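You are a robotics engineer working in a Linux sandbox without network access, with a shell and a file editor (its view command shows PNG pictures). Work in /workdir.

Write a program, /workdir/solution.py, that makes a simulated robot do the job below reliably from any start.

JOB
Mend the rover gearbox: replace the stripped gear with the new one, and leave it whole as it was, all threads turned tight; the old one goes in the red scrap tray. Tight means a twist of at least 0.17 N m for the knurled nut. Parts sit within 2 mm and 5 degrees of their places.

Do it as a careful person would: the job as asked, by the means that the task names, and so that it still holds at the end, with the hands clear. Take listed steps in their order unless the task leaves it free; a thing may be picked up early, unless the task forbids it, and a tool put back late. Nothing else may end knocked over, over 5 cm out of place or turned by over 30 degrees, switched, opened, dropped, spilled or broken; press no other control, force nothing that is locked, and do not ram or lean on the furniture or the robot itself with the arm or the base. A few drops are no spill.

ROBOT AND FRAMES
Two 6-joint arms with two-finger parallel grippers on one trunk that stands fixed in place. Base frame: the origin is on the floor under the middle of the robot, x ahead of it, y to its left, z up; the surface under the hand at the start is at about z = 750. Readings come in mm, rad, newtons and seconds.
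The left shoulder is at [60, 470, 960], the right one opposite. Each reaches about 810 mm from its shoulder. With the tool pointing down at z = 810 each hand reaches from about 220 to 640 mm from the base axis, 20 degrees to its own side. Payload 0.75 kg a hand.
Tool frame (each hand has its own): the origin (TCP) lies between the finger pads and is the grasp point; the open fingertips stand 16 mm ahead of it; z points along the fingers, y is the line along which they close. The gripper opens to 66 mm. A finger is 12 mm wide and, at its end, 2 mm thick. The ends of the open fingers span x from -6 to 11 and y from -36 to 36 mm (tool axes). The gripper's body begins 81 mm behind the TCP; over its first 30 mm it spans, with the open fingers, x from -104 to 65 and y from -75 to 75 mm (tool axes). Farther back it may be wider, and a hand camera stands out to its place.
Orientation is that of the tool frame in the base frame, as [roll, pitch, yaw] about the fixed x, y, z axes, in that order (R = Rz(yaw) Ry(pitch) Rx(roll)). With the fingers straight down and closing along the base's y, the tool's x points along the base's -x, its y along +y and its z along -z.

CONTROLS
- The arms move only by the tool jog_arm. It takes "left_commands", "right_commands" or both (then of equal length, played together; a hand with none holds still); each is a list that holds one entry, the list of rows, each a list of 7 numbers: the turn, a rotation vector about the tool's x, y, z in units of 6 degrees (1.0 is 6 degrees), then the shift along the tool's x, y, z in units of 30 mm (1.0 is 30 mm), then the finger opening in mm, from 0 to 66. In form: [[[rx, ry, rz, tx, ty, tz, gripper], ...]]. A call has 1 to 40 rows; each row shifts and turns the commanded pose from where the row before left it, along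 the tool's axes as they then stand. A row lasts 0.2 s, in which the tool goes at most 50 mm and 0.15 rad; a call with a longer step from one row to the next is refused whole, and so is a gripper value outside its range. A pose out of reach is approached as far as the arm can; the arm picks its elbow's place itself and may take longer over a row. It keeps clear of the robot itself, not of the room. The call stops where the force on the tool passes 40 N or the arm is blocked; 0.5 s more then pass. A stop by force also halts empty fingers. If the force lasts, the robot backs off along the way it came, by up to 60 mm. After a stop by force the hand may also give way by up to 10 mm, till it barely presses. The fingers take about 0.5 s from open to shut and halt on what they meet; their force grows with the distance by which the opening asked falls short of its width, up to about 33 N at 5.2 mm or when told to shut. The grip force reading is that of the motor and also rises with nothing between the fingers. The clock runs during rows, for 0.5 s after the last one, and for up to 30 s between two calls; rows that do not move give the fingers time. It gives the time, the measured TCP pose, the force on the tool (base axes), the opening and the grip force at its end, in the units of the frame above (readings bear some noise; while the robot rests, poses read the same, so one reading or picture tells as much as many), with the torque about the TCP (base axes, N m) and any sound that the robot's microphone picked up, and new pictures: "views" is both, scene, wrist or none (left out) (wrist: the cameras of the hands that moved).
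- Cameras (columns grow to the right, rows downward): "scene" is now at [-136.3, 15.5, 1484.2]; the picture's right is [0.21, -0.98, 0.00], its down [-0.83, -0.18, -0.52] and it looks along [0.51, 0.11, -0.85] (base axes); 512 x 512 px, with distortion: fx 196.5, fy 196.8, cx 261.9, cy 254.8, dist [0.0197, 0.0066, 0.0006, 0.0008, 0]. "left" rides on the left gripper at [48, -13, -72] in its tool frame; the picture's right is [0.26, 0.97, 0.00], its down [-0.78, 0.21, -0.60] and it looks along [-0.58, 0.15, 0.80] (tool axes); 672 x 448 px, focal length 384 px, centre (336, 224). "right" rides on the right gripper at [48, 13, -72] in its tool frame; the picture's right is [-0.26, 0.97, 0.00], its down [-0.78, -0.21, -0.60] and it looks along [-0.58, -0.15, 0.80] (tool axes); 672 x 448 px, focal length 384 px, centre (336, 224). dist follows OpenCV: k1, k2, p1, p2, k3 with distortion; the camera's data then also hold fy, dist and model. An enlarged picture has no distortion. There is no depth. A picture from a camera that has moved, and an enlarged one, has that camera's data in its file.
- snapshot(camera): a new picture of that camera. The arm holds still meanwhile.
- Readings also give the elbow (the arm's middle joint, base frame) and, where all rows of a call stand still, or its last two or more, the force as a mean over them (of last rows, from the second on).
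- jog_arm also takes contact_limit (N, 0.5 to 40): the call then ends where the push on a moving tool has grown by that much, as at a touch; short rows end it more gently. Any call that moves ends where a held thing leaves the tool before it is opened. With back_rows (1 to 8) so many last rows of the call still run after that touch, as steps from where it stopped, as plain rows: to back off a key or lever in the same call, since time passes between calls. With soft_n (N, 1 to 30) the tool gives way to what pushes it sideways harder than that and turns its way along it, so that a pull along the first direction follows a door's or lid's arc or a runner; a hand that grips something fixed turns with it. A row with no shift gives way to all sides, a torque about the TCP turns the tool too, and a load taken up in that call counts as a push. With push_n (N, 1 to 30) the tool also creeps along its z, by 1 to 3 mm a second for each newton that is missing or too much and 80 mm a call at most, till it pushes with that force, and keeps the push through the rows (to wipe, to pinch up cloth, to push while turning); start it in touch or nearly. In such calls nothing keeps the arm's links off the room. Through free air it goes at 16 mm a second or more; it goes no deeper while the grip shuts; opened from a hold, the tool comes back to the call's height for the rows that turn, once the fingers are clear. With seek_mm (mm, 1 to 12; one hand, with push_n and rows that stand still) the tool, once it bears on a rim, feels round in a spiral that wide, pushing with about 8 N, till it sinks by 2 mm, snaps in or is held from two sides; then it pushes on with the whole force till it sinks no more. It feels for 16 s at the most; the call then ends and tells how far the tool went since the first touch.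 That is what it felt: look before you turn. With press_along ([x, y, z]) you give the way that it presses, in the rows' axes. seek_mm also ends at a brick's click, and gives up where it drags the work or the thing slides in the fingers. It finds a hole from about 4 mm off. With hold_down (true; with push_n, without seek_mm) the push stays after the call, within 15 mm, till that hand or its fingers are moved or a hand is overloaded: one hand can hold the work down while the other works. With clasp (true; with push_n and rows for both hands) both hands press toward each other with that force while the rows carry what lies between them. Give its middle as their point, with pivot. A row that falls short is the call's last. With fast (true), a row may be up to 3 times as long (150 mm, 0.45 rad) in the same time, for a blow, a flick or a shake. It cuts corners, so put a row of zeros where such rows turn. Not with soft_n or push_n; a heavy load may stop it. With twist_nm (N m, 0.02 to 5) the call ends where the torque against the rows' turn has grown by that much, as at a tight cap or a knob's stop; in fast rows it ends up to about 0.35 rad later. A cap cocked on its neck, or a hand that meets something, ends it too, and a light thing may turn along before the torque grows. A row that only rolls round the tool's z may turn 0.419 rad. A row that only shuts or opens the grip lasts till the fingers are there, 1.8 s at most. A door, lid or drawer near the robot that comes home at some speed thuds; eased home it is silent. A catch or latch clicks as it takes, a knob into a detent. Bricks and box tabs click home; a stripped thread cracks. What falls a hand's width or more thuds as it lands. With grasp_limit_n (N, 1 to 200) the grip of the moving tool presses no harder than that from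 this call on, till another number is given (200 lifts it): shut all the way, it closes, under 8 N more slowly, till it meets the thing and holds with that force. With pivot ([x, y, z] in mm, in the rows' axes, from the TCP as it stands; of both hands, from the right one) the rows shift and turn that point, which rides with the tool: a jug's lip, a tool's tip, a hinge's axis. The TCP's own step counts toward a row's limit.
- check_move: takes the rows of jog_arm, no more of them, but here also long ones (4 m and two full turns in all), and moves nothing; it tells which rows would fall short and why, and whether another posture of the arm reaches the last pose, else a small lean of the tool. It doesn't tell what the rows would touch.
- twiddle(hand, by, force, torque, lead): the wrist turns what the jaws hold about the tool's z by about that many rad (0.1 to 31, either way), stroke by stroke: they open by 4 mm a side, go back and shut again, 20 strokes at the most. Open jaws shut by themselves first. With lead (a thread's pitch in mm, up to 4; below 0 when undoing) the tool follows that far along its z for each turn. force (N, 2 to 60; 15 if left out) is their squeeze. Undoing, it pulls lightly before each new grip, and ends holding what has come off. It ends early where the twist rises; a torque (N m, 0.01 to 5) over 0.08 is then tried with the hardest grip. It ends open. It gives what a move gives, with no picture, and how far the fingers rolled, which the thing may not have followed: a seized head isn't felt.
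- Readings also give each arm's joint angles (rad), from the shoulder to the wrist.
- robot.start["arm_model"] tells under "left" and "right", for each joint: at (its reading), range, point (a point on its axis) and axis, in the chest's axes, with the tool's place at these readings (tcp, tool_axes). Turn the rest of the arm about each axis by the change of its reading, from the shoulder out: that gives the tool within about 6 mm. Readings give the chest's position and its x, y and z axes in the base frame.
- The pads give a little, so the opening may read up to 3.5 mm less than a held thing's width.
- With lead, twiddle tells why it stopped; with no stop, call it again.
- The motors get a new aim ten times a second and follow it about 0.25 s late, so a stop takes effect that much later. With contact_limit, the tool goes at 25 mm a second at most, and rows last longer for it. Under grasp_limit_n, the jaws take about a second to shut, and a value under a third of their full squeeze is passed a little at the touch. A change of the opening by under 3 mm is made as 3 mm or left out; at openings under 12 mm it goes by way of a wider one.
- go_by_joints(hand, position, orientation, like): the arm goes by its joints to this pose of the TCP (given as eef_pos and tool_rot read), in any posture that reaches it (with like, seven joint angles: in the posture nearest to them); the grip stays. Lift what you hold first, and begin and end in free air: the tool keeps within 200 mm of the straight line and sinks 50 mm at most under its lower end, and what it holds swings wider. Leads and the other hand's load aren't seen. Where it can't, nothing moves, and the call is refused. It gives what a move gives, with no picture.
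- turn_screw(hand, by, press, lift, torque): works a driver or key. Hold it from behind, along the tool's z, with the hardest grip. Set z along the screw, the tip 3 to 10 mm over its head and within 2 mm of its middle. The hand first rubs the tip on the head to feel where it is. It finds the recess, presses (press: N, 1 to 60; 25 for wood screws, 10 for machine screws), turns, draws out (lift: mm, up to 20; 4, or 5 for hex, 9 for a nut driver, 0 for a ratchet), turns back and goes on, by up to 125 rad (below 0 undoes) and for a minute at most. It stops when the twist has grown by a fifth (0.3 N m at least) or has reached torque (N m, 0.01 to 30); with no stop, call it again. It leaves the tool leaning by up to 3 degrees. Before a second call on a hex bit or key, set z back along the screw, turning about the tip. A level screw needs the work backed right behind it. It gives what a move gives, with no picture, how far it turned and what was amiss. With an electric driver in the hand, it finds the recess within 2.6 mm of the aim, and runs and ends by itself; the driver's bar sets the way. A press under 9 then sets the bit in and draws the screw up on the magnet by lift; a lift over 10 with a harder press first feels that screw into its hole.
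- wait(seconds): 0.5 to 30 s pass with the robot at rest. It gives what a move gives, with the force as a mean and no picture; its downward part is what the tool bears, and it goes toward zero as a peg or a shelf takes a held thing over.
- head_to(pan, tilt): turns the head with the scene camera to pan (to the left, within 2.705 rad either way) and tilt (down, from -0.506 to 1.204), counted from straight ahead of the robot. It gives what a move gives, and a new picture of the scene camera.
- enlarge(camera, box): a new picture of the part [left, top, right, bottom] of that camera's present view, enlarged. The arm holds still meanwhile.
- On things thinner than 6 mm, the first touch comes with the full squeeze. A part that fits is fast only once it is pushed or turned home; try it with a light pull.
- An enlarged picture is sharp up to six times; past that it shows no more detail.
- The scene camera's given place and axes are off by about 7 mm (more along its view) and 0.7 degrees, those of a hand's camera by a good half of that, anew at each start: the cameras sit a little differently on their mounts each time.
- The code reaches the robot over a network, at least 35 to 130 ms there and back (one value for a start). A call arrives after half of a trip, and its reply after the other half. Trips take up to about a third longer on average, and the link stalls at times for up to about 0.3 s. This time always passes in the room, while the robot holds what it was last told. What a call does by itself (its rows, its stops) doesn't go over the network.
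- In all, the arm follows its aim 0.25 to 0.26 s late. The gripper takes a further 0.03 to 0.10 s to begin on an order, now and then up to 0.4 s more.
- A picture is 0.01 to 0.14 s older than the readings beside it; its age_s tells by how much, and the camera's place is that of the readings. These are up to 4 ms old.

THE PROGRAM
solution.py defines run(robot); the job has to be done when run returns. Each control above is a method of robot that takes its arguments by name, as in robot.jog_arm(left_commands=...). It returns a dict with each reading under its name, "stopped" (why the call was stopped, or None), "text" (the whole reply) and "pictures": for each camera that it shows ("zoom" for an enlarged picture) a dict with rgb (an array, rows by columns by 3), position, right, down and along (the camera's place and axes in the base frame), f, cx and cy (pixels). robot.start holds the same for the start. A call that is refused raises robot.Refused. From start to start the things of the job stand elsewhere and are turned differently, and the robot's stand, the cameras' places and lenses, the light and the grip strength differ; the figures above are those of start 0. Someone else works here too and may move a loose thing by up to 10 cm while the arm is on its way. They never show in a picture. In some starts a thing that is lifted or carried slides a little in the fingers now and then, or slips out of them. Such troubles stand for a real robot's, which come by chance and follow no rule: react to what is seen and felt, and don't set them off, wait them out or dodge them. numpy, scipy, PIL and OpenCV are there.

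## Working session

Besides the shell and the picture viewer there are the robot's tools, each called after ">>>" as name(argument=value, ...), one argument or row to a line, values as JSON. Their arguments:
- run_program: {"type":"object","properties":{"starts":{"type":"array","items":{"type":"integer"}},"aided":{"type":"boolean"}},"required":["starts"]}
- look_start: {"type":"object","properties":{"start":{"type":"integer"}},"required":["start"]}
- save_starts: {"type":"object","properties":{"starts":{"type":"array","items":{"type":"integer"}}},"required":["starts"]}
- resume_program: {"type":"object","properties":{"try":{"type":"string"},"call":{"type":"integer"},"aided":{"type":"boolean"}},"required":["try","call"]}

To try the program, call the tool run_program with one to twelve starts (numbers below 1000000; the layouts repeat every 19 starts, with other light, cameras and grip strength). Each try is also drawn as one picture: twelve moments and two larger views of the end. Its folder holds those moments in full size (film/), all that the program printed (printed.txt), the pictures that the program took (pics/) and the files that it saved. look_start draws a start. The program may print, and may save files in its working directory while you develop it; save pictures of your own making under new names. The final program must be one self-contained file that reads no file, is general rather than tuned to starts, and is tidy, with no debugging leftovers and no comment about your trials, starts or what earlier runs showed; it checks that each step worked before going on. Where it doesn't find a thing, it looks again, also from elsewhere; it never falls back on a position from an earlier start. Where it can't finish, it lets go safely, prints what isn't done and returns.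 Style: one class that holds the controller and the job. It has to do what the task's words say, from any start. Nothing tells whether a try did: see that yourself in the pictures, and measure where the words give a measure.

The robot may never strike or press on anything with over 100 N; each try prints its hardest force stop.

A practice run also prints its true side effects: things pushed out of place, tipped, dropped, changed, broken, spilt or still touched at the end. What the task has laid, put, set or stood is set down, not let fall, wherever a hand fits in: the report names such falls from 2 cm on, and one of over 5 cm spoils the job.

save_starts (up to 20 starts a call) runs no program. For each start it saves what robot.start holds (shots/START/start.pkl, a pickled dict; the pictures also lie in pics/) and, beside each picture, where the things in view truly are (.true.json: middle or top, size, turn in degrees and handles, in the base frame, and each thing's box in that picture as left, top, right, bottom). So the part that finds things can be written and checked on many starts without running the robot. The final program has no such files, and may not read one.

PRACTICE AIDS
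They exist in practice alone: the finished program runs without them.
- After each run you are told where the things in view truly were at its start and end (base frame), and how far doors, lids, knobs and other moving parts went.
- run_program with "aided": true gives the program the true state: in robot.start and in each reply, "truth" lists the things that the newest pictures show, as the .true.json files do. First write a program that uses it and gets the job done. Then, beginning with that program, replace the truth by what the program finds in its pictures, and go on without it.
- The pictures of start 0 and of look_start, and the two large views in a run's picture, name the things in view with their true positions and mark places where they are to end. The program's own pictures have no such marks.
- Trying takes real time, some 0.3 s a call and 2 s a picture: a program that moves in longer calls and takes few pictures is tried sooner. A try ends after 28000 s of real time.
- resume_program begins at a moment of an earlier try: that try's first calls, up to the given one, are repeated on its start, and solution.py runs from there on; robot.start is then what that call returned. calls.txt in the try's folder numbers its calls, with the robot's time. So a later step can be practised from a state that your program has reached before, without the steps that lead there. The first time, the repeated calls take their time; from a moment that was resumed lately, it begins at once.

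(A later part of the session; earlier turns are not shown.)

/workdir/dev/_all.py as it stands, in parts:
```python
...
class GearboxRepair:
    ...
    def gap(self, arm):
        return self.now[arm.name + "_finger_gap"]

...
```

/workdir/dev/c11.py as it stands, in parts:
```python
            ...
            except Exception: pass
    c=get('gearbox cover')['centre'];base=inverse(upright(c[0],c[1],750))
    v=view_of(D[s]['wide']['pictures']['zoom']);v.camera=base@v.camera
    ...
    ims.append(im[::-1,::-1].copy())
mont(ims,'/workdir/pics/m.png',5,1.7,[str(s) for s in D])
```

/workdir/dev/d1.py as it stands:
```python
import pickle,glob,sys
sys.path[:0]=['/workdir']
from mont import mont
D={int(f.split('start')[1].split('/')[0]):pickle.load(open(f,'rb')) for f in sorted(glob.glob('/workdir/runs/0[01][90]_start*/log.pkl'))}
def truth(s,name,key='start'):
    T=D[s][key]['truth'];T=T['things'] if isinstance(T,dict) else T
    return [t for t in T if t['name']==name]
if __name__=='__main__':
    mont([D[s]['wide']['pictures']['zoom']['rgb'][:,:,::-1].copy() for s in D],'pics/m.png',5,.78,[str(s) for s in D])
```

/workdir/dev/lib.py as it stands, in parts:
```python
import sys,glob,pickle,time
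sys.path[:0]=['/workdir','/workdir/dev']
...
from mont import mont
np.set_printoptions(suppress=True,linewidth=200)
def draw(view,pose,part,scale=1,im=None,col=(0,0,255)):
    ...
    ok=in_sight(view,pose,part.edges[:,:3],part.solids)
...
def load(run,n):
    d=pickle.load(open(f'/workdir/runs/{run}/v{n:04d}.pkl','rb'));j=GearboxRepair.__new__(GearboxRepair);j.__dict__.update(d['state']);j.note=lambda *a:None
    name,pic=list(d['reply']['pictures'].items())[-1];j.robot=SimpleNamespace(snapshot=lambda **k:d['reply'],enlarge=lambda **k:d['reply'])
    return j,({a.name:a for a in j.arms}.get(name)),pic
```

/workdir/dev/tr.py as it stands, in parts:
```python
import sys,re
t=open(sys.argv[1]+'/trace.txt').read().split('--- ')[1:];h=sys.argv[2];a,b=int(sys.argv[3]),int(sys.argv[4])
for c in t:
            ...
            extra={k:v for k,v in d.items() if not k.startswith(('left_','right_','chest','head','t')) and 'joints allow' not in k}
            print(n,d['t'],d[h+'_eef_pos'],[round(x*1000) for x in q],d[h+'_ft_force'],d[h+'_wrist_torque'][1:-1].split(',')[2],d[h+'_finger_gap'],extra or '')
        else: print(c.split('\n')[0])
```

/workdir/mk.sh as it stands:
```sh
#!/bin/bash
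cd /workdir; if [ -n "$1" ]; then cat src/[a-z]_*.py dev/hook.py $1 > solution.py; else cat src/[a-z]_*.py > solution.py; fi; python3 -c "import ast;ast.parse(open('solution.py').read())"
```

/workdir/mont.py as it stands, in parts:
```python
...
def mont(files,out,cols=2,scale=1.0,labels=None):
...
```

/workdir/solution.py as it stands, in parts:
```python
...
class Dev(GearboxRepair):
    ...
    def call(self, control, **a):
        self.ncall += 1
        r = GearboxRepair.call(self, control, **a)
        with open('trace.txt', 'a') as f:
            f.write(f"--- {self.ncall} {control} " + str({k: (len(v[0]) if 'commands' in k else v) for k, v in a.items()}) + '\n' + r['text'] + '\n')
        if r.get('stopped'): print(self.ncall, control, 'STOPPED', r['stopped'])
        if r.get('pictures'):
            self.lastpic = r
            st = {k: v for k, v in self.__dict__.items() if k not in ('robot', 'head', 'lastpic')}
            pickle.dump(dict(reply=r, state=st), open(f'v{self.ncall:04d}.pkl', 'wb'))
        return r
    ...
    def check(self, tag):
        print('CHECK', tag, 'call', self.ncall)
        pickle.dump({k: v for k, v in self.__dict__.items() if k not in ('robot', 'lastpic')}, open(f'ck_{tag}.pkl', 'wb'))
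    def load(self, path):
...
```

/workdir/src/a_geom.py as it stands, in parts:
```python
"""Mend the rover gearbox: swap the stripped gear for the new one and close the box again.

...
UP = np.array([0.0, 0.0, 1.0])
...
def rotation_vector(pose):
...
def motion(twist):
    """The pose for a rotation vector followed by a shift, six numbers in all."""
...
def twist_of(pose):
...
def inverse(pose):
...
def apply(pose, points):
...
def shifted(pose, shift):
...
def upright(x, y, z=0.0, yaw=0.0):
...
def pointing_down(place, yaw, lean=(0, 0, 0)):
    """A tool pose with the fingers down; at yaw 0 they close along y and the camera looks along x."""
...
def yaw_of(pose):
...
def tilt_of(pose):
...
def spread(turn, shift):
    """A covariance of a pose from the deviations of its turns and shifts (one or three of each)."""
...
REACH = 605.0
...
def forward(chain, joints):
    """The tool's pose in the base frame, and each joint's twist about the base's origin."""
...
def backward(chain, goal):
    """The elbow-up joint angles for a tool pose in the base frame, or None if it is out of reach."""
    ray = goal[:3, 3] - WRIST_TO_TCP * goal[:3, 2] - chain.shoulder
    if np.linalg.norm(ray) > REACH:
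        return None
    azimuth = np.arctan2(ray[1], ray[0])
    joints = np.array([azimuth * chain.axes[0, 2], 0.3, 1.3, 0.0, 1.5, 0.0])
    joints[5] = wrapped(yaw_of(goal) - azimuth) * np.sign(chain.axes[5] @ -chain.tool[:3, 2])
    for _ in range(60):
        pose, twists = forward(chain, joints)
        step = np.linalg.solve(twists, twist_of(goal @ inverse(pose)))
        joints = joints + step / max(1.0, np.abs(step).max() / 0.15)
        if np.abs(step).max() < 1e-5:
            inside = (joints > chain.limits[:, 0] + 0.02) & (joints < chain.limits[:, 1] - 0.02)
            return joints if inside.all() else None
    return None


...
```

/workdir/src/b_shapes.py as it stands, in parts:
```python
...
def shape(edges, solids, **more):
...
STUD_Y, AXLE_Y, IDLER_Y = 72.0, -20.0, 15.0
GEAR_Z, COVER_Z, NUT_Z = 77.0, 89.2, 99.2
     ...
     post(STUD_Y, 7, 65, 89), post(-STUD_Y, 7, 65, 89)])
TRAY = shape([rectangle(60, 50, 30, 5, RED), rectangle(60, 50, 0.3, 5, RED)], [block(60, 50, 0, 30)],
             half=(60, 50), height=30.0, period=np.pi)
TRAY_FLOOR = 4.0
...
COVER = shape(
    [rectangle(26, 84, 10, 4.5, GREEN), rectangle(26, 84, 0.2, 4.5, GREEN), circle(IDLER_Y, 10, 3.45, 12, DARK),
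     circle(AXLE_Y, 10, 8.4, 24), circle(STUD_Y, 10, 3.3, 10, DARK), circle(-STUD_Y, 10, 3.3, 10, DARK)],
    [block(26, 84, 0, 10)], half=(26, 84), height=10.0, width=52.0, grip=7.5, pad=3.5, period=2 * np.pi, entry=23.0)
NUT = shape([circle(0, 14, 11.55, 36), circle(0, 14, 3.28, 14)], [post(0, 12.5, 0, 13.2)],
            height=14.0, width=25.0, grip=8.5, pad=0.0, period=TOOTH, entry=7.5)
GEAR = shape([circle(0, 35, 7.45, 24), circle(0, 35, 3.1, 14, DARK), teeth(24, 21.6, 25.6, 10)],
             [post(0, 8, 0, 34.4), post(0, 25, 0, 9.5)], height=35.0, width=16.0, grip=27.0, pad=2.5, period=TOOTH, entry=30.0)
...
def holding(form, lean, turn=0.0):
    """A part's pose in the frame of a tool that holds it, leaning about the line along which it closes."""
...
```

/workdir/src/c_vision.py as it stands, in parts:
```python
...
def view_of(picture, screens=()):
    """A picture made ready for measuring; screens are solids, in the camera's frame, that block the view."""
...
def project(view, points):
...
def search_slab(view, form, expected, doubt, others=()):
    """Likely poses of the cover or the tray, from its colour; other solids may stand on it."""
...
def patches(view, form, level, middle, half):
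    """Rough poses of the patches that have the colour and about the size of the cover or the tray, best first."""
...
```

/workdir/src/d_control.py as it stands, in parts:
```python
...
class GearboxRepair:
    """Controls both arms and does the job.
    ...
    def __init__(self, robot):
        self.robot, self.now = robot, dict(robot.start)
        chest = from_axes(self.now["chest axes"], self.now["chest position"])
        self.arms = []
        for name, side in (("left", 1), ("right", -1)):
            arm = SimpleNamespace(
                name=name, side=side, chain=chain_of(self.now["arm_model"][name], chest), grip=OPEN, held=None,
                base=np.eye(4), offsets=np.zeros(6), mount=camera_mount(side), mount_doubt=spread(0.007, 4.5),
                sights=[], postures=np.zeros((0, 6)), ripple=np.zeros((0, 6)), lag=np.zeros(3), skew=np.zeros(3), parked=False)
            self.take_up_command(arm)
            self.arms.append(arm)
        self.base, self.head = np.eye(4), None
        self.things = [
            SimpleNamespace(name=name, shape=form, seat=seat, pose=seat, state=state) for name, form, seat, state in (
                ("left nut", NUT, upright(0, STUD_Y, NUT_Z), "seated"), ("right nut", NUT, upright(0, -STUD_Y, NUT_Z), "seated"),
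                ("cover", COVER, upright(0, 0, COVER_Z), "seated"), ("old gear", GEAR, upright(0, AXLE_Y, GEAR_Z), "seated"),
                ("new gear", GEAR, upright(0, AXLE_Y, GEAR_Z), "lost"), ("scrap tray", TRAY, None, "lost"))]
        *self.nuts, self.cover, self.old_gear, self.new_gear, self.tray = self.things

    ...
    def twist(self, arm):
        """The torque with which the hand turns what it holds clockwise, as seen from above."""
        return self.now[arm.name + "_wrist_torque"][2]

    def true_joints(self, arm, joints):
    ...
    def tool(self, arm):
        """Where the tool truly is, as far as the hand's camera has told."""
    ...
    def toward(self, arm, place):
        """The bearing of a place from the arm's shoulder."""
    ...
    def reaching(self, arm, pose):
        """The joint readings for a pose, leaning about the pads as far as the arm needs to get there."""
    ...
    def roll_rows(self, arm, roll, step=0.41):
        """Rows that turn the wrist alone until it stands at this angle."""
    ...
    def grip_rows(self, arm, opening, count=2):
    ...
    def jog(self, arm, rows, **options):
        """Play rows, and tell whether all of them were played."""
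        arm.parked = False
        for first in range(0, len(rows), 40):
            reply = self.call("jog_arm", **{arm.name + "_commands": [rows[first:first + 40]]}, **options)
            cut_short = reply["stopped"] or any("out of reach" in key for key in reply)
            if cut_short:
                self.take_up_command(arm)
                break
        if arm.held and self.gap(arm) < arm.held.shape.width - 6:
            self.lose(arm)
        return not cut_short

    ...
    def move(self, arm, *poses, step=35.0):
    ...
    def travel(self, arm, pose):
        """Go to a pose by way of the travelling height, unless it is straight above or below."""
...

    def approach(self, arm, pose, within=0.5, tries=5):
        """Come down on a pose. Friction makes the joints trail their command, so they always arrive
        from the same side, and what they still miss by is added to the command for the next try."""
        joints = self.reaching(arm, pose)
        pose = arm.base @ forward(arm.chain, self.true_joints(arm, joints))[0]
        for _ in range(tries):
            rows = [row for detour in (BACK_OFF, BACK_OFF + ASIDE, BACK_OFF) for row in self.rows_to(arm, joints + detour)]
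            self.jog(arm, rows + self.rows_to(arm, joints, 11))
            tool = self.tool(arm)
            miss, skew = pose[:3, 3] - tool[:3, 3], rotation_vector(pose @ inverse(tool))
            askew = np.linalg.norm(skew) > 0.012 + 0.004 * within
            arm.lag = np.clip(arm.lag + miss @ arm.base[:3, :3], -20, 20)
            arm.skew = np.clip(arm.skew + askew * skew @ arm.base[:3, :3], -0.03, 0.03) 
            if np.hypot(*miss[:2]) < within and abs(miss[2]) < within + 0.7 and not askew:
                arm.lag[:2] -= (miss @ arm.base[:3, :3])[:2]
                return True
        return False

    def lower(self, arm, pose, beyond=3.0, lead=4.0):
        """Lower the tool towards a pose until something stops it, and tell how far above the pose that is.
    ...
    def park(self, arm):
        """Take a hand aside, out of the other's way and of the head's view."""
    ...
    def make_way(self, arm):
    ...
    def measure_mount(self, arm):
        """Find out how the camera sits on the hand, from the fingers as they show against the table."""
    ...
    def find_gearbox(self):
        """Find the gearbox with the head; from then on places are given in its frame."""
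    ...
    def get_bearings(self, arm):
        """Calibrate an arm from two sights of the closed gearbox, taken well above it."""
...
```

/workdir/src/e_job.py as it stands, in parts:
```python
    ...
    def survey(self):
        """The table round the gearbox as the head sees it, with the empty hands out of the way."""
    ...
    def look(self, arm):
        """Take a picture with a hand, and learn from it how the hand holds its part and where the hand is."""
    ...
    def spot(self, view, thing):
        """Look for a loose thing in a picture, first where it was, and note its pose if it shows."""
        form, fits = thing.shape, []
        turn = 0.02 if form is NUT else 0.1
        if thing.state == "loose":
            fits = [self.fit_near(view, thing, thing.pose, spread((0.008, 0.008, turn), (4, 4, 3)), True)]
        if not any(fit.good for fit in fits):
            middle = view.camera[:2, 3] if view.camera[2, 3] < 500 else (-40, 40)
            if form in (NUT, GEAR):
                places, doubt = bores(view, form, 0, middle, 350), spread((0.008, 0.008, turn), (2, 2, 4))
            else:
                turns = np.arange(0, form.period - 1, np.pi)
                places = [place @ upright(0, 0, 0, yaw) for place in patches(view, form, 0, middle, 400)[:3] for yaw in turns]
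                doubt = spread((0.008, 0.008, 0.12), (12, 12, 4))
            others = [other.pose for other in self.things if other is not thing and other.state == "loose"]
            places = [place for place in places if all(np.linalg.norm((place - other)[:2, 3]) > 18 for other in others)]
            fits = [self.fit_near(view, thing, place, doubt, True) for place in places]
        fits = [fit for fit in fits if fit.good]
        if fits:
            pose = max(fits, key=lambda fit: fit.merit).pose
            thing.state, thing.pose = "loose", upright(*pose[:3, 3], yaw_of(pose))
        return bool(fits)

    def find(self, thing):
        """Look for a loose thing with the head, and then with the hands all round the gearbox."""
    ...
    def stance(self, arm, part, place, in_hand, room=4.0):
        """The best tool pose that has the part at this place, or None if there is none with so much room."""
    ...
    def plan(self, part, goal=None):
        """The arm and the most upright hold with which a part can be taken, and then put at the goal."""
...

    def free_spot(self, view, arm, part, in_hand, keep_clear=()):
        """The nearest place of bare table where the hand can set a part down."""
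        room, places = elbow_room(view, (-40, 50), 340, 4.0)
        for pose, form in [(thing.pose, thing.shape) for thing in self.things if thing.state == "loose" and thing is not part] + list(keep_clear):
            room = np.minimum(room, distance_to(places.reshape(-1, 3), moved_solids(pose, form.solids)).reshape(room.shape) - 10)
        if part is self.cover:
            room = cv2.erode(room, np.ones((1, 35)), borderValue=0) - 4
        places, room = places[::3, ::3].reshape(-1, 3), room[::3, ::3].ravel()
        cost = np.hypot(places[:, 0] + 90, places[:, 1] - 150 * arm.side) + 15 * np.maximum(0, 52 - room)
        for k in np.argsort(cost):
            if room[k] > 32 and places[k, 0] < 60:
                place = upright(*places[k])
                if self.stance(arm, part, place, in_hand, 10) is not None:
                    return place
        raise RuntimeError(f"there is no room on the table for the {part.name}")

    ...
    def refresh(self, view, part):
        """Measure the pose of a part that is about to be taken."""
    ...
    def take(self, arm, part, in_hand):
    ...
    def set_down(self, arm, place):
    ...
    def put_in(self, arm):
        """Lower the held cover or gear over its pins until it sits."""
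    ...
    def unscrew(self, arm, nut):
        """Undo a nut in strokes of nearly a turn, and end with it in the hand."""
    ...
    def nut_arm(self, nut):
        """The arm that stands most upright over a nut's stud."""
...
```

```bash
cd /workdir && cat > dev/hook.py <<'E'


# ======== development hooks ========
import pickle, os, time, traceback
np.set_printoptions(suppress=True, linewidth=200)
def log(*a):
    with open('log.txt', 'a') as f: print(*a, file=f)
_best_fit = best_fit
FITS = []
def best_fit(view, part, expected, doubt, *a, **k):
    f = _best_fit(view, part, expected, doubt, *a, **k); FITS.append((f, f.pose, expected, doubt)); del FITS[:-20]
    return f
def r1(x, n=1): return np.round(x, n).tolist()
class Dev(GearboxRepair):
    ncall = 0
    def call(self, control, **a):
        self.ncall += 1
        r = GearboxRepair.call(self, control, **a)
        with open('trace.txt', 'a') as f:
            f.write(f"--- {self.ncall} {control} " + str({k: (len(v[0]) if 'commands' in k else v) for k, v in a.items()}) + '\n' + r['text'] + '\n')
        if r.get('stopped'): log(self.ncall, control, 'STOPPED', r['stopped'])
        if any('out of reach' in k for k in r): log(self.ncall, 'OUT OF REACH')
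        if r.get('pictures'):
            st = {k: v for k, v in self.__dict__.items() if k not in ('robot', 'head')}
            pickle.dump(dict(reply=r, state=st), open(f'v{self.ncall:04d}.pkl', 'wb'))
        return r
    def jog(self, arm, rows, **o):
        try: return GearboxRepair.jog(self, arm, rows, **o)
        finally:
            if arm.sights: self.say(arm, f'  jog{len(rows)}')
    def anchor(self, arm, view):
        t = self.tool(arm)[:3, 3]; ok = GearboxRepair.anchor(self, arm, view); fit, pose, exp, doubt = FITS[-1]
        d = twist_of(inverse(pose) @ exp)
        log(self.ncall, ' sight', arm.name[0], 'OK' if ok else '--', round(fit.support), round(fit.share, 2), r1(np.degrees(d[:3]), 2), r1(apply(motion(d), t) - t), 'maha', round(float(d @ np.linalg.solve(doubt, d)), 1))
        return ok
    def measure_hold(self, arm, view):
        p = arm.held; b = p.in_hand; ok = GearboxRepair.measure_hold(self, arm, view); fit = FITS[-1][0]; g = (0, 0, p.shape.grip)
        log(self.ncall, ' hold', p.name, 'OK' if ok else 'FAILED', round(fit.support), round(fit.share, 2), 'grip point', r1(apply(p.in_hand, g), 2), 'moved', r1(apply(p.in_hand, g) - apply(b, g), 2), 'tilt', r1(np.degrees(p.in_hand[:2, 2])), 'turned', r1(np.degrees(rotation_vector(p.in_hand @ inverse(b)))))
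        self.truth(p)
        return ok
    def fit_near(self, view, thing, place, doubt, wide=False):
        f = GearboxRepair.fit_near(self, view, thing, place, doubt, wide)
        log(self.ncall, ' fit', thing.name, 'OK' if f.good else '--', round(f.support), round(f.share, 2), r1(f.pose[:3, 3]), 'yaw', r1(np.degrees(yaw_of(f.pose))), 'tilt', r1(np.degrees(f.pose[:2, 2])), 'from', r1(place[:3, 3]))
        if f.good: self.truth(thing)
        return f
    def say(self, arm, tag=''):
        t = self.tool(arm); n = arm.name; g = arm.base @ forward(arm.chain, self.true_joints(arm, arm.goal))[0]
        log(self.ncall, tag, n[0], r1(t[:3, 3]), 'miss', r1(t[:3, 3] - g[:3, 3]), r1(np.degrees(rotation_vector(t @ inverse(g)))), 'tilt', r1(np.degrees(t[:2, 2])), 'yaw', round(np.degrees(yaw_of(t)), 1), 'gap', self.gap(arm), 'F', self.now[n + '_ft_force'], self.now[n + '_wrist_torque'][2], 'lag', r1(arm.lag), 't', self.now['t'])
    def check(self, tag):
        log('CHECK', tag, 'call', self.ncall, 't', self.now['t']); print('CHECK', tag, self.ncall)
        pickle.dump({k: v for k, v in self.__dict__.items() if k not in ('robot',)}, open(f'ck_{tag}.pkl', 'wb'))
    def load(self, path):
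        self.__dict__.update(pickle.load(open('/workdir/runs/' + path, 'rb')))
        for t in self.things: t.shape = dict(nut=NUT, cover=COVER, gear=GEAR, tray=TRAY)[t.name.split()[-1]]
    def truth(self, thing):
        T = self.now.get('truth') or []; T = T['things'] if isinstance(T, dict) else T
        name = {'old gear': 'stripped gear', 'cover': 'gearbox cover'}.get(thing.name, 'knurled nut' if thing.shape is NUT else thing.name)
        c = np.round(inverse(self.base)[:2, 3] / 50 - (.4, .9)) * 50 + (20, 45)
        o = [(r1(np.array(t['centre']) - (*c, 750 + thing.shape.height / 2)), t.get('yaw'), t.get('tilt')) for t in T if t['name'] == name]
        if o: log('      truth', o)
def traced(name):
    inner = getattr(GearboxRepair, name)
    def f(self, *a, **k):
        log('##', self.ncall, name, [getattr(x, 'name', None) or (r1(x[:3, 3]) if getattr(x, 'shape', 0) == (4, 4) else '') for x in a]); t = time.process_time()
        try: r = inner(self, *a, **k)
        except Exception as e: log('## raised', name, repr(e)); raise
        if name == 'plan': log('##   ->', r[0] and (r[0].name, r1(np.degrees(tilt_of(r[1])))), round(time.process_time() - t, 1), 's')
        if name in ('free_spot',): log('##   ->', r1(r[:3, 3]), round(time.process_time() - t, 1), 's')
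        if name in ('lower', 'approach'): log('##   ->', name, r)
        return r
    setattr(Dev, name, f)
for _n in 'take set_down put_in unscrew screw_on tighten find plan free_spot lower approach let_go get_bearings'.split():
    if hasattr(GearboxRepair, _n): traced(_n)
E
cat > dev/e3.py <<'E'
def screw_on(j, arm):
    nut = arm.held; log('## screw_on', nut.name)
    def aim():
        pose = nut.seat @ inverse(nut.in_hand)
        pose = nut.seat @ upright(0, 0, 6.2, j.toward(arm, nut.seat[:3, 3]) + 2.8 - yaw_of(pose)) @ inverse(nut.in_hand)
        got = arm.base @ forward(arm.chain, j.true_joints(arm, j.reaching(arm, shifted(pose, UP * 6))))[0]
        return shifted(got, nut.seat[:3, 3] + UP * 6.2 - (got @ nut.in_hand)[:3, 3])
    j.travel(arm, shifted(aim(), UP * 25)); j.look(arm)
    j.approach(arm, shifted(aim(), UP * 6), 1.5); j.look(arm)
    pose = aim(); j.approach(arm, shifted(pose, UP * 5), .4)
    j.check('over_' + nut.name[0])
    j.lower(arm, pose, 3); j.look(arm); log('   nut at', r1((j.tool(arm) @ nut.in_hand)[:3, 3], 2))
    for roll in (-1.5, 0, 1.5, STROKE): j.jog(arm, j.roll_rows(arm, roll))
    j.look(arm); log('   nut at', r1((j.tool(arm) @ nut.in_hand)[:3, 3], 2))
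    p = j.tool(arm) @ nut.in_hand; nut.pose = upright(*p[:3, 3]); arm.held = None; nut.state = 'turning'
    j.check('started_' + nut.name[0])
    for k in range(10):
        j.jog(arm, j.grip_rows(arm, 35, 1) + j.roll_rows(arm, 0))
        f = j.fit_near(j.look(arm), nut, nut.pose, spread(.02, 1.5))
        if not f.good: raise RuntimeError('nut gone')
        nut.pose = upright(*f.pose[:3, 3])
        j.jog(arm, j.roll_rows(arm, -STROKE))
        if f.pose[2, 3] > NUT_Z + 1.6 and k < 4:
            j.jog(arm, j.grip_rows(arm, 22.5) + j.roll_rows(arm, STROKE)); nut.pose = shifted(nut.pose, -UP * .9)
            continue
        j.jog(arm, j.grip_rows(arm, 0), grasp_limit_n=8); j.jog(arm, j.grip_rows(arm, 0, 3))
        for roll in np.linspace(-STROKE, STROKE, 9)[1:]:
            j.jog(arm, j.roll_rows(arm, roll))
            if j.twist(arm) > .11: break
        if j.twist(arm) > .11: break
        nut.pose = shifted(nut.pose, -UP * .9)
    j.look(arm); j.truth(nut)
    j.jog(arm, j.grip_rows(arm, 35, 1) + j.roll_rows(arm, -1), grasp_limit_n=200); j.jog(arm, j.grip_rows(arm, 0)); j.check('snug_' + nut.name[0])
    for k in range(30):
        j.jog(arm, j.roll_rows(arm, -1 + .02 * (k + 1)))
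        if j.twist(arm) > .3: break
    j.look(arm); j.truth(nut)
    j.jog(arm, j.grip_rows(arm, 40, 2)); j.move(arm, shifted(j.tool(arm), UP * 40)); nut.state = 'seated'
def again(j, part, step):
    for k in range(4):
        try:
            if part.state == 'lost': j.find(part)
            return step()
        except LookupError as e:
            log('RETRY', e)
            if any(a.held for a in j.arms): raise
    raise RuntimeError('too many')
def run(robot):
    j = Dev(robot); L, R = j.arms
    try:
        for a in j.arms: j.measure_mount(a)
        for a in j.arms: j.park(a)
        j.find_gearbox()
        for a in j.arms[::-1]: j.get_bearings(a)
        j.find(j.tray); j.find(j.new_gear); j.check('found')
        for nut in j.nuts:
            a = j.nut_arm(nut); v = j.survey()
            ca, ch = j.plan(j.cover); keep = [(j.free_spot(v, ca, j.cover, ch) @ upright(0, 0), COVER)]
            spot = j.free_spot(v, a, nut, holding(NUT, 0), keep)
            j.unscrew(a, nut); j.set_down(a, spot); j.check('off_' + nut.name[0])
        v = j.survey(); a, h = j.plan(j.cover); spot = j.free_spot(v, a, j.cover, h)
        j.take(a, j.cover, h); j.set_down(a, spot); j.check('open')
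        j.find(j.tray); goal = shifted(j.tray.pose, UP * TRAY_FLOOR)
        a, h = j.plan(j.old_gear, goal); j.take(a, j.old_gear, h)
        j.new_gear.seat = upright(0, AXLE_Y, GEAR_Z, yaw_of(j.old_gear.pose))
        j.set_down(a, goal); j.check('scrapped')
        for p, yaw in (((-10, 60, 160), -1.4), ((-50, 0, 150), -.3), ((-10, 5, 140), -.8)): j.travel(L, pointing_down(p, yaw)) if L.parked is False and a is L else (j.make_way(L), j.travel(L, pointing_down(p, yaw))); j.look(L)
        def step():
            a, h = j.plan(j.new_gear, j.new_gear.seat); j.take(a, j.new_gear, h); j.check('gear_held'); j.put_in(a); j.refresh(j.look(a), j.new_gear)
        again(j, j.new_gear, step); j.check('gear')
        def step():
            a, h = j.plan(j.cover, j.cover.seat); j.take(a, j.cover, h); j.check('cover_held'); j.put_in(a); j.refresh(j.look(a), j.cover)
        again(j, j.cover, step); j.check('closed')
        for nut in j.nuts:
            a = j.nut_arm(nut)
            again(j, nut, lambda: j.take(a, nut, holding(NUT, 0))); j.check('held_' + nut.name[0]); screw_on(j, a); j.check('on_' + nut.name[0])
        j.survey()
    except Exception: log(traceback.format_exc()); print(traceback.format_exc()[-300:])
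E
cat > dev/fake.py <<'E'
# dry check of planning on saved head pictures
from lib import *
from d1 import *
for s in D:
    j=GearboxRepair(SimpleNamespace(start=D[s]['start']))
    c=truth(s,'gearbox cover','near')[0]['centre'];j.base=inverse(upright(c[0],c[1],750))
    for a in j.arms:a.base=j.base;a.sights=[0,0]
    v=view_of(D[s]['wide']['pictures']['zoom']);v.camera=j.base@v.camera
    t0=time.time();o=[j.spot(v,j.tray),j.spot(v,j.new_gear)]
    if not o[1]: j.new_gear.pose=upright(66,71);j.new_gear.state='loose'
    try:
        ca,ch=j.plan(j.cover);cs=j.free_spot(v,ca,j.cover,ch);o+=[ca.name[0],round(np.degrees(tilt_of(ch))),cs[:2,3].round()]
        for nut in j.nuts:
            a=j.nut_arm(nut);nut.pose=j.free_spot(v,a,nut,holding(NUT,0),[(cs,COVER)]);nut.state='loose';o+=[a.name[0],nut.pose[:2,3].round()]
        j.cover.pose=j.free_spot(v,ca,j.cover,ch);j.cover.state='loose';o+=[j.cover.pose[:2,3].round()]
        for p,g in ((j.old_gear,shifted(j.tray.pose,UP*4)),(j.new_gear,j.new_gear.seat)):
            a,h=j.plan(p,g);o+=[a and (a.name[0],round(np.degrees(tilt_of(h))),round(np.degrees(yaw_of(j.stance(a,p,p.pose,h)))))]
    except RuntimeError as e:o.append(e)
    print(s%19,*o,round(time.time()-t0,1))
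E
cd dev && python3 fake.py
```

```text
Traceback (most recent call last):
  File "/workdir/dev/fake.py", line 9, in <module>
    t0=time.time();o=[j.spot(v,j.tray),j.spot(v,j.new_gear)]
                                       ~~~~~~^^^^^^^^^^^^^^
  File "/workdir/dev/_all.py", line 851, in spot
    if form in (NUT, GEAR):
       ^^^^^^^^^^^^^^^^^^^
ValueError: operands could not be broadcast together with shapes (50,9) (134,9) 
```

```bash
cd /workdir && sed -i 's/if form in (NUT, GEAR):/if form is NUT or form is GEAR:/' src/e_job.py && cd dev && python3 fake.py
```

```text
0 True True l 0 [-116.  154.] l [-116.   10.] l [-32. 286.] [-116.  166.] ('l', 0, -45) ('r', 20, 46) 1.6
1 True True l 0 [-80. 214.] l [ 16. 322.] l [-104.  -86.] [-80. 214.] ('r', 3, 60) ('r', 3, -175) 3.8
2 True True l 4 [-116.  226.] l [-164.   10.] r [-152. -110.] [-116.  226.] ('r', 19, 45) ('l', 7, -36) 1.5
3 True True l 0 [-116.  166.] l [-32. 286.] l [-140.  -62.] [-116.  166.] ('r', 20, 60) ('l', 0, -20) 1.5
4 True True l 0 [-92. 202.] l [  4. 310.] l [ 52. 346.] [-92. 202.] ('r', 1, 60) ('l', 0, -21) 1.4
5 True True l 0 [-80. 202.] l [ 16. 310.] l [-44. 334.] [-92. 202.] ('r', 1, 60) ('l', 0, 1) 1.6
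6 True False l 0 [-116.  154.] l [-116.   -2.] l [-116.  -86.] [-116.  154.] ('l', 19, -45) ('l', 0, 180) 1.7
7 True True l 0 [-80. 214.] l [-164.  154.] l [-164.  226.] [-80. 214.] ('l', 11, -45) ('l', 0, -90) 1.3
8 True True l 0 [-68. 214.] l [ 28. 322.] l [ -92. -122.] [-68. 214.] ('r', 3, 60) ('l', 0, -23) 2.8
9 True True l 0 [-128.  106.] l [-56. 154.] l [-152. -134.] [-128.  106.] ('l', 9, -30) ('l', 0, -172) 1.4
10 True True l 4 [-116.  166.] l [-92. 322.] r [-152.  -98.] [-116.  166.] ('r', 17, 45) ('l', 7, -58) 1.5
11 True True l 0 [-116.  154.] l [-140. -110.] l [-152.   10.] [-116.  154.] ('r', 20, 60) ('l', 0, -12) 1.5Traceback (most recent call last):
  File "/workdir/dev/fake.py", line 16, in <module>
    for p,g in ((j.old_gear,shifted(j.tray.pose,UP*4)),(j.new_gear,j.new_gear.seat)):
                            ~~~~~~~^^^^^^^^^^^^^^^^^^
  File "/workdir/dev/_all.py", line 51, in shifted
    return frame(pose[:3, :3], pose[:3, 3] + shift)
                 ~~~~^^^^^^^^
TypeError: 'NoneType' object is not subscriptable
```

```bash
cd /workdir && cat > dev/c12.py <<'E'
from lib import *
from d1 import *
ims=[]
def show(v):
    fs=[]
    for P in patches(v,TRAY,0,(-50,0),330):
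        e=inverse(v.camera)@P;d=spread((.01,.01,.15),(10,10,4))
        fs.append(best_fit(v,TRAY,e,d,search_slab(v,TRAY,e,d)))
    f=max(fs,key=lambda f:f.merit);print(f.share,(v.camera@f.pose)[:3,3])
    im=draw(v,f.pose,TRAY,4,col=(255,255,0));u=(project(v,apply(f.pose,(0,0,15)))*4).astype(int);ims.append(im[max(0,u[1]-280):u[1]+280,max(0,u[0]-300):u[0]+300])
for s in (19,20,31,33):
    c=truth(s,'gearbox cover','near')[0]['centre'];base=inverse(upright(c[0],c[1],750))
    v=view_of(D[s]['wide']['pictures']['zoom']);v.camera=base@v.camera;show(v)
for n in (192,194):
    d=pickle.load(open(f'/workdir/runs/012_start3/v{n:04d}.pkl','rb'));a=d['state']['arms'][0];j=GearboxRepair.__new__(GearboxRepair);j.now=d['state']['now']
    v=view_of(d['reply']['pictures']['left']);v.camera=j.tool(a)@a.mount;show(v)
mont(ims,'/workdir/pics/m.png',3,1)
E
cd dev && python3 c12.py
```

```text
0.35656332425207826 [-112.45957933 -105.73926527   -5.38069145]
0.35904523868611643 [ -12.44837511 -190.48508426   -6.19100569]
0.3519769528425814 [ -18.15390771 -223.25531761   -6.1682226 ]
0.39451398120289655 [ -64.52653754 -164.39970181   -9.06841369]
0.580140536974911 [  38.93068002 -228.18531696   -0.90747212]
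0.5955169505277048 [  40.06845607 -228.47640305   -0.026113  ]
```

View /workdir/pics/m.png

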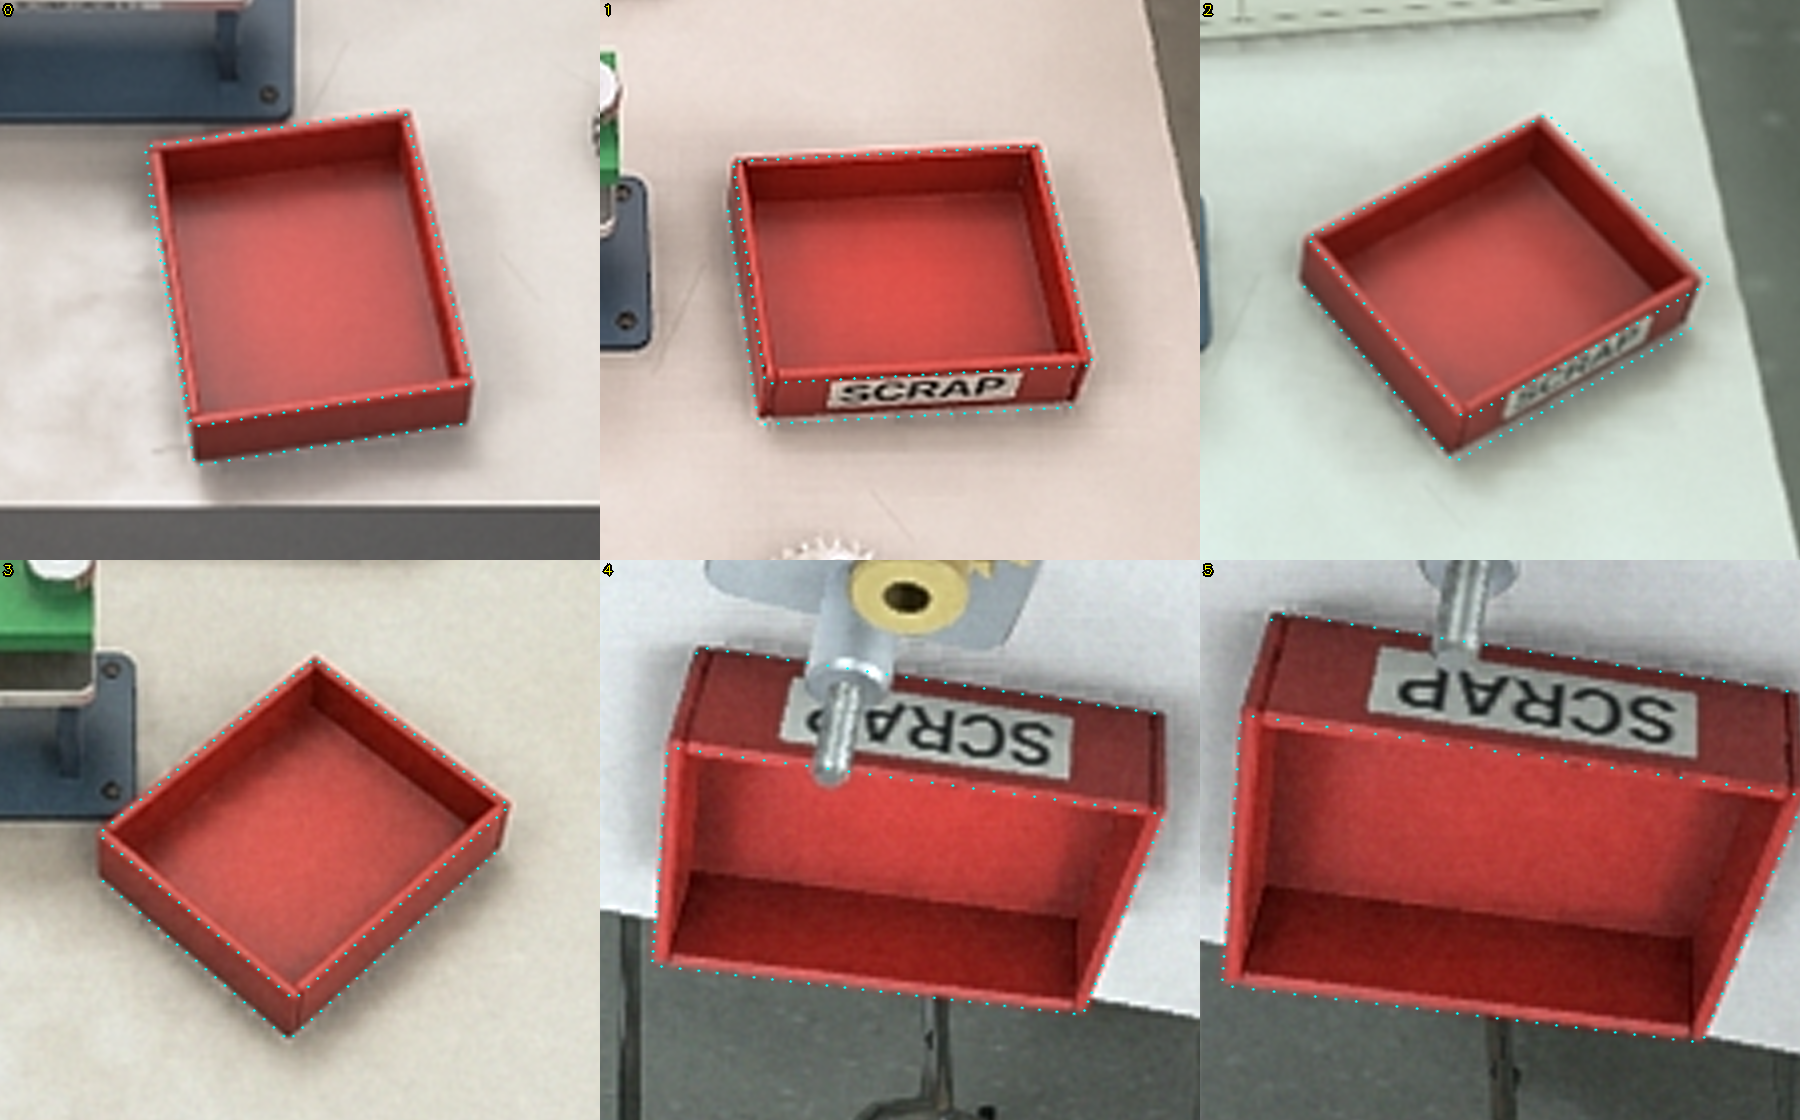

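```bash
cd /workdir && sed -i 's/TRAY = shape(\[rectangle(60, 50, 30, 5, RED), rectangle(60, 50, 0.3, 5, RED)\]/TRAY = shape([rectangle(59.7, 49.7, 29.8, 5), rectangle(59.7, 49.7, 0.3, 5, RED)]/; s/\[block(60, 50, 0, 30)\],$/[block(59.7, 49.7, 0, 29.8)],/' src/b_shapes.py && sed -i 's/doubt = spread((0.008, 0.008, 0.12), (12, 12, 4))/doubt = spread((0.008, 0.008, 0.12), (12, 12, 6))/' src/e_job.py && grep -n "^TRAY =" -A1 src/b_shapes.py && cd dev && python3 c12.py && python3 fake.py | tail -8 && cd .. && ./mk.sh dev/e3.py
```

```text
94:TRAY = shape([rectangle(59.7, 49.7, 29.8, 5), rectangle(59.7, 49.7, 0.3, 5, RED)], [block(59.7, 49.7, 0, 29.8)],
95-             half=(60, 50), height=30.0, period=np.pi)
0.6047684608046311 [-115.68322284 -105.8637066     2.09441558]
0.6675263285742657 [ -11.20450155 -190.45529203   -6.17054128]
0.4069700665436474 [ -17.54130685 -221.73495472   -8.67650727]
0.6719797196207755 [ -64.4954818  -164.53275699  -10.1170869 ]
0.6889725524620252 [  38.60498449 -225.95315625    0.204957  ]
0.7039770901503606 [  39.72795564 -226.60462986    1.02461031]
11 True True l 0 [-116.  154.] l [-140. -110.] l [-152.   10.] [-116.  154.] ('r', 20, 60) ('l', 0, -12) 1.5
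12 True True l 0 [-140.  154.] l [-44. 286.] r [-116. -134.] [-140.  154.] ('r', 10, 60) ('l', 0, -48) 1.4
13 True True l 0 [-116.  154.] l [-32. 286.] l [ 52. 310.] [-116.  154.] ('l', 19, -45) ('l', 0, -94) 1.8
14 True True l 0 [-152.  178.] l [-68. 154.] l [-68. 274.] [-152.  178.] ('l', 7, -45) ('l', 0, -15) 1.6
15 True True l 0 [-116.  154.] l [-20. 298.] l [-152.   10.] [-116.  154.] ('r', 29, 60) ('l', 0, -8) 1.6
16 True True l 0 [-80. 202.] l [-128.  -38.] l [-128. -122.] [-80. 202.] ('r', 20, 60) ('l', 0, -27) 2.0
17 True True l 0 [-92. 226.] l [  4. 334.] r [-104. -110.] [-92. 226.] ('r', 0, 60) ('r', 0, -3) 1.7
18 True True l 4 [-116.  154.] l [-116.   -2.] r [-104. -134.] [-116.  154.] ('r', 19, 45) ('r', 19, 38) 1.8
```

>>> run_program(
  starts=[3,17,2,7],
  aided=true,
)

```text
start 3: the program ran to its end; ended at 110 s after 52 calls; force stops 0; side effects: none; picture: runs/013_start3/film.png
truly, at the start (base frame, mm): double gear middle [420.0, 110.0, 827.0], turned -90.0 degrees; new gear middle [329.0, 107.0, 767.0], turned -88.0 degrees; gearbox cover middle [420.0, 95.0, 844.0], turned -90.0 degrees; knurled nut middle [420.0, 167.0, 856.0], turned -90.0 degrees; knurled nut middle [420.0, 23.0, 856.0], turned -90.0 degrees; stripped gear middle [422.0, 75.0, 844.0], turned -90.0 degrees; red scrap tray top [458.0, -130.0, 754.0], turned -173.0 degrees; scrap tray middle [458.0, -130.0, 765.0], turned -173.0 degrees; red jumper lead middle [461.0, 296.0, 752.0]; leaflet middle [665.0, 102.0, 883.0], turned -93.0 degrees; black jumper lead middle [405.0, 540.0, 752.0]
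truly, at the end (base frame, mm): double gear middle [420.0, 110.0, 827.0], turned -90.0 degrees; new gear middle [329.0, 107.0, 767.0], turned -88.0 degrees; gearbox cover middle [420.0, 95.0, 844.0], turned -90.0 degrees; knurled nut middle [420.0, 167.0, 862.0], turned 111.0 degrees; knurled nut middle [420.0, 23.0, 856.0], turned -90.0 degrees; stripped gear middle [422.0, 75.0, 844.0], turned -90.0 degrees; red scrap tray top [458.0, -130.0, 754.0], turned -173.0 degrees; red jumper lead middle [461.0, 296.0, 752.0]; leaflet middle [665.0, 102.0, 883.0], turned -93.0 degrees; scrap tray middle [458.0, -130.0, 765.0], turned -173.0 degrees; black jumper lead middle [405.0, 540.0, 752.0]
CHECK found 17
ws, **o)
                ~~~~~~~~~~~~~~~~~^^^^^^^^^^^^^^^^^^^^^^
  File "solution.py", line 608, in jog
    self.lose(arm)
    ~~~~~~~~~^^^^^
  File "solution.py", line 614, in lose
    raise LookupError(f"the {part.name} slipped from the fingers")
LookupError: the left nut slipped from the fingers

start 17: the program ran to its end; ended at 195 s after 94 calls; force stops 0; side effects: none; picture: runs/013_start17/film.png
truly, at the start (base frame, mm): double gear middle [370.0, 10.0, 827.0], turned -90.0 degrees; new gear middle [231.0, 14.0, 767.0], turned 154.0 degrees; gearbox cover middle [370.0, -5.0, 844.0], turned -90.0 degrees; knurled nut middle [370.0, 67.0, 856.0], turned -90.0 degrees; knurled nut middle [370.0, -77.0, 856.0], turned -90.0 degrees; stripped gear middle [372.0, -25.0, 844.0], turned -90.0 degrees; red scrap tray top [361.0, -239.0, 754.0], turned -86.0 degrees; red jumper lead middle [411.0, 196.0, 752.0]; scrap tray middle [361.0, -239.0, 765.0], turned -86.0 degrees; leaflet middle [612.0, -30.0, 883.0], turned -91.0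 degrees; black jumper lead middle [355.0, 440.0, 752.0]
truly, at the end (base frame, mm): double gear middle [370.0, 10.0, 827.0], turned -90.0 degrees; new gear middle [231.0, 14.0, 767.0], turned 154.0 degrees; gearbox cover middle [370.0, -5.0, 844.0], turned -90.0 degrees; knurled nut middle [370.0, 67.0, 862.0], turned -18.0 degrees; knurled nut middle [370.0, -77.0, 856.0], turned -90.0 degrees; stripped gear middle [372.0, -25.0, 844.0], turned -90.0 degrees; red scrap tray top [361.0, -239.0, 754.0], turned -86.0 degrees; red jumper lead middle [411.0, 196.0, 752.0]; leaflet middle [612.0, -30.0, 883.0], turned -91.0 degrees; scrap tray middle [361.0, -239.0, 765.0], turned -86.0 degrees; black jumper lead middle [355.0, 440.0, 752.0]; insulating tape middle [700.0, 350.0, 759.0], turned -90.0 degrees
CHECK found 17
('off_' + nut.name[0])
    ~~~~~~~~~^^^^^^^^
  File "solution.py", line 1146, in f
    try: r = inner(self, *a, **k)
             ~~~~~^^^^^^^^^^^^^^^
  File "solution.py", line 1056, in unscrew
    raise RuntimeError(f"the {nut.name} does not come off")
RuntimeError: the left nut does not come off

start 2: the program ran to its end; ended at 191 s after 95 calls; force stops 0; side effects: none; picture: runs/013_start2/film.png
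truly, at the start (base frame, mm): double gear middle [470.0, 60.0, 827.0], turned -90.0 degrees; new gear middle [385.0, 124.0, 767.0], turned -119.0 degrees; gearbox cover middle [470.0, 45.0, 844.0], turned -90.0 degrees; knurled nut middle [470.0, 117.0, 856.0], turned -90.0 degrees; knurled nut middle [470.0, -27.0, 856.0], turned -90.0 degrees; stripped gear middle [472.0, 25.0, 844.0], turned -90.0 degrees; red scrap tray top [410.0, -140.0, 754.0], turned -122.0 degrees; scrap tray middle [410.0, -140.0, 765.0], turned -122.0 degrees; red jumper lead middle [511.0, 247.0, 752.0]; leaflet middle [671.0, -16.0, 883.0], turned -92.0 degrees
truly, at the end (base frame, mm): double gear middle [470.0, 60.0, 827.0], turned -90.0 degrees; new gear middle [385.0, 124.0, 767.0], turned -119.0 degrees; gearbox cover middle [470.0, 45.0, 844.0], turned -90.0 degrees; knurled nut middle [470.0, 117.0, 862.0], turned 16.0 degrees; knurled nut middle [470.0, -27.0, 856.0], turned -90.0 degrees; stripped gear middle [472.0, 25.0, 844.0], turned -90.0 degrees; red scrap tray top [410.0, -140.0, 754.0], turned -122.0 degrees; red jumper lead middle [511.0, 247.0, 752.0]; leaflet middle [671.0, -16.0, 883.0], turned -92.0 degrees; scrap tray middle [410.0, -140.0, 765.0], turned -122.0 degrees; black jumper lead middle [455.0, 490.0, 752.0]; insulating tape middle [800.0, 400.0, 759.0], turned -90.0 degrees
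CHECK found 17
('off_' + nut.name[0])
    ~~~~~~~~~^^^^^^^^
  File "solution.py", line 1146, in f
    try: r = inner(self, *a, **k)
             ~~~~~^^^^^^^^^^^^^^^
  File "solution.py", line 1056, in unscrew
    raise RuntimeError(f"the {nut.name} does not come off")
RuntimeError: the left nut does not come off

start 7: the program ran to its end; ended at 126 s after 59 calls; force stops 0; side effects: none; picture: runs/013_start7/film.png
truly, at the start (base frame, mm): double gear middle [470.0, 110.0, 827.0], turned -90.0 degrees; new gear middle [346.0, 155.0, 767.0], turned -98.0 degrees; gearbox cover middle [470.0, 95.0, 844.0], turned -90.0 degrees; knurled nut middle [470.0, 167.0, 856.0], turned -90.0 degrees; knurled nut middle [470.0, 23.0, 856.0], turned -90.0 degrees; stripped gear middle [472.0, 75.0, 844.0], turned -90.0 degrees; red scrap tray top [395.0, -70.0, 754.0], turned 12.0 degrees; scrap tray middle [395.0, -70.0, 765.0], turned 12.0 degrees; red jumper lead middle [511.0, 297.0, 752.0]; leaflet middle [701.0, 57.0, 883.0], turned -95.0 degrees; black jumper lead middle [455.0, 540.0, 752.0]
truly, at the end (base frame, mm): double gear middle [470.0, 110.0, 827.0], turned -90.0 degrees; new gear middle [346.0, 155.0, 767.0], turned -98.0 degrees; gearbox cover middle [470.0, 95.0, 844.0], turned -90.0 degrees; knurled nut middle [512.0, 302.0, 757.0], turned 106.0 degrees; knurled nut middle [470.0, 23.0, 856.0], turned -90.0 degrees; stripped gear middle [472.0, 75.0, 844.0], turned -90.0 degrees; red scrap tray top [395.0, -70.0, 754.0], turned 12.0 degrees; red jumper lead middle [511.0, 295.0, 752.0]; leaflet middle [701.0, 57.0, 883.0], turned -95.0 degrees; scrap tray middle [395.0, -70.0, 765.0], turned 12.0 degrees; black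 jumper lead middle [455.0, 540.0, 752.0]; insulating tape middle [800.0, 450.0, 759.0], turned -90.0 degrees
CHECK found 17
ws, **o)
                ~~~~~~~~~~~~~~~~~^^^^^^^^^^^^^^^^^^^^^^
  File "solution.py", line 608, in jog
    self.lose(arm)
    ~~~~~~~~~^^^^^
  File "solution.py", line 614, in lose
    raise LookupError(f"the {part.name} slipped from the fingers")
LookupError: the left nut slipped from the fingers
```

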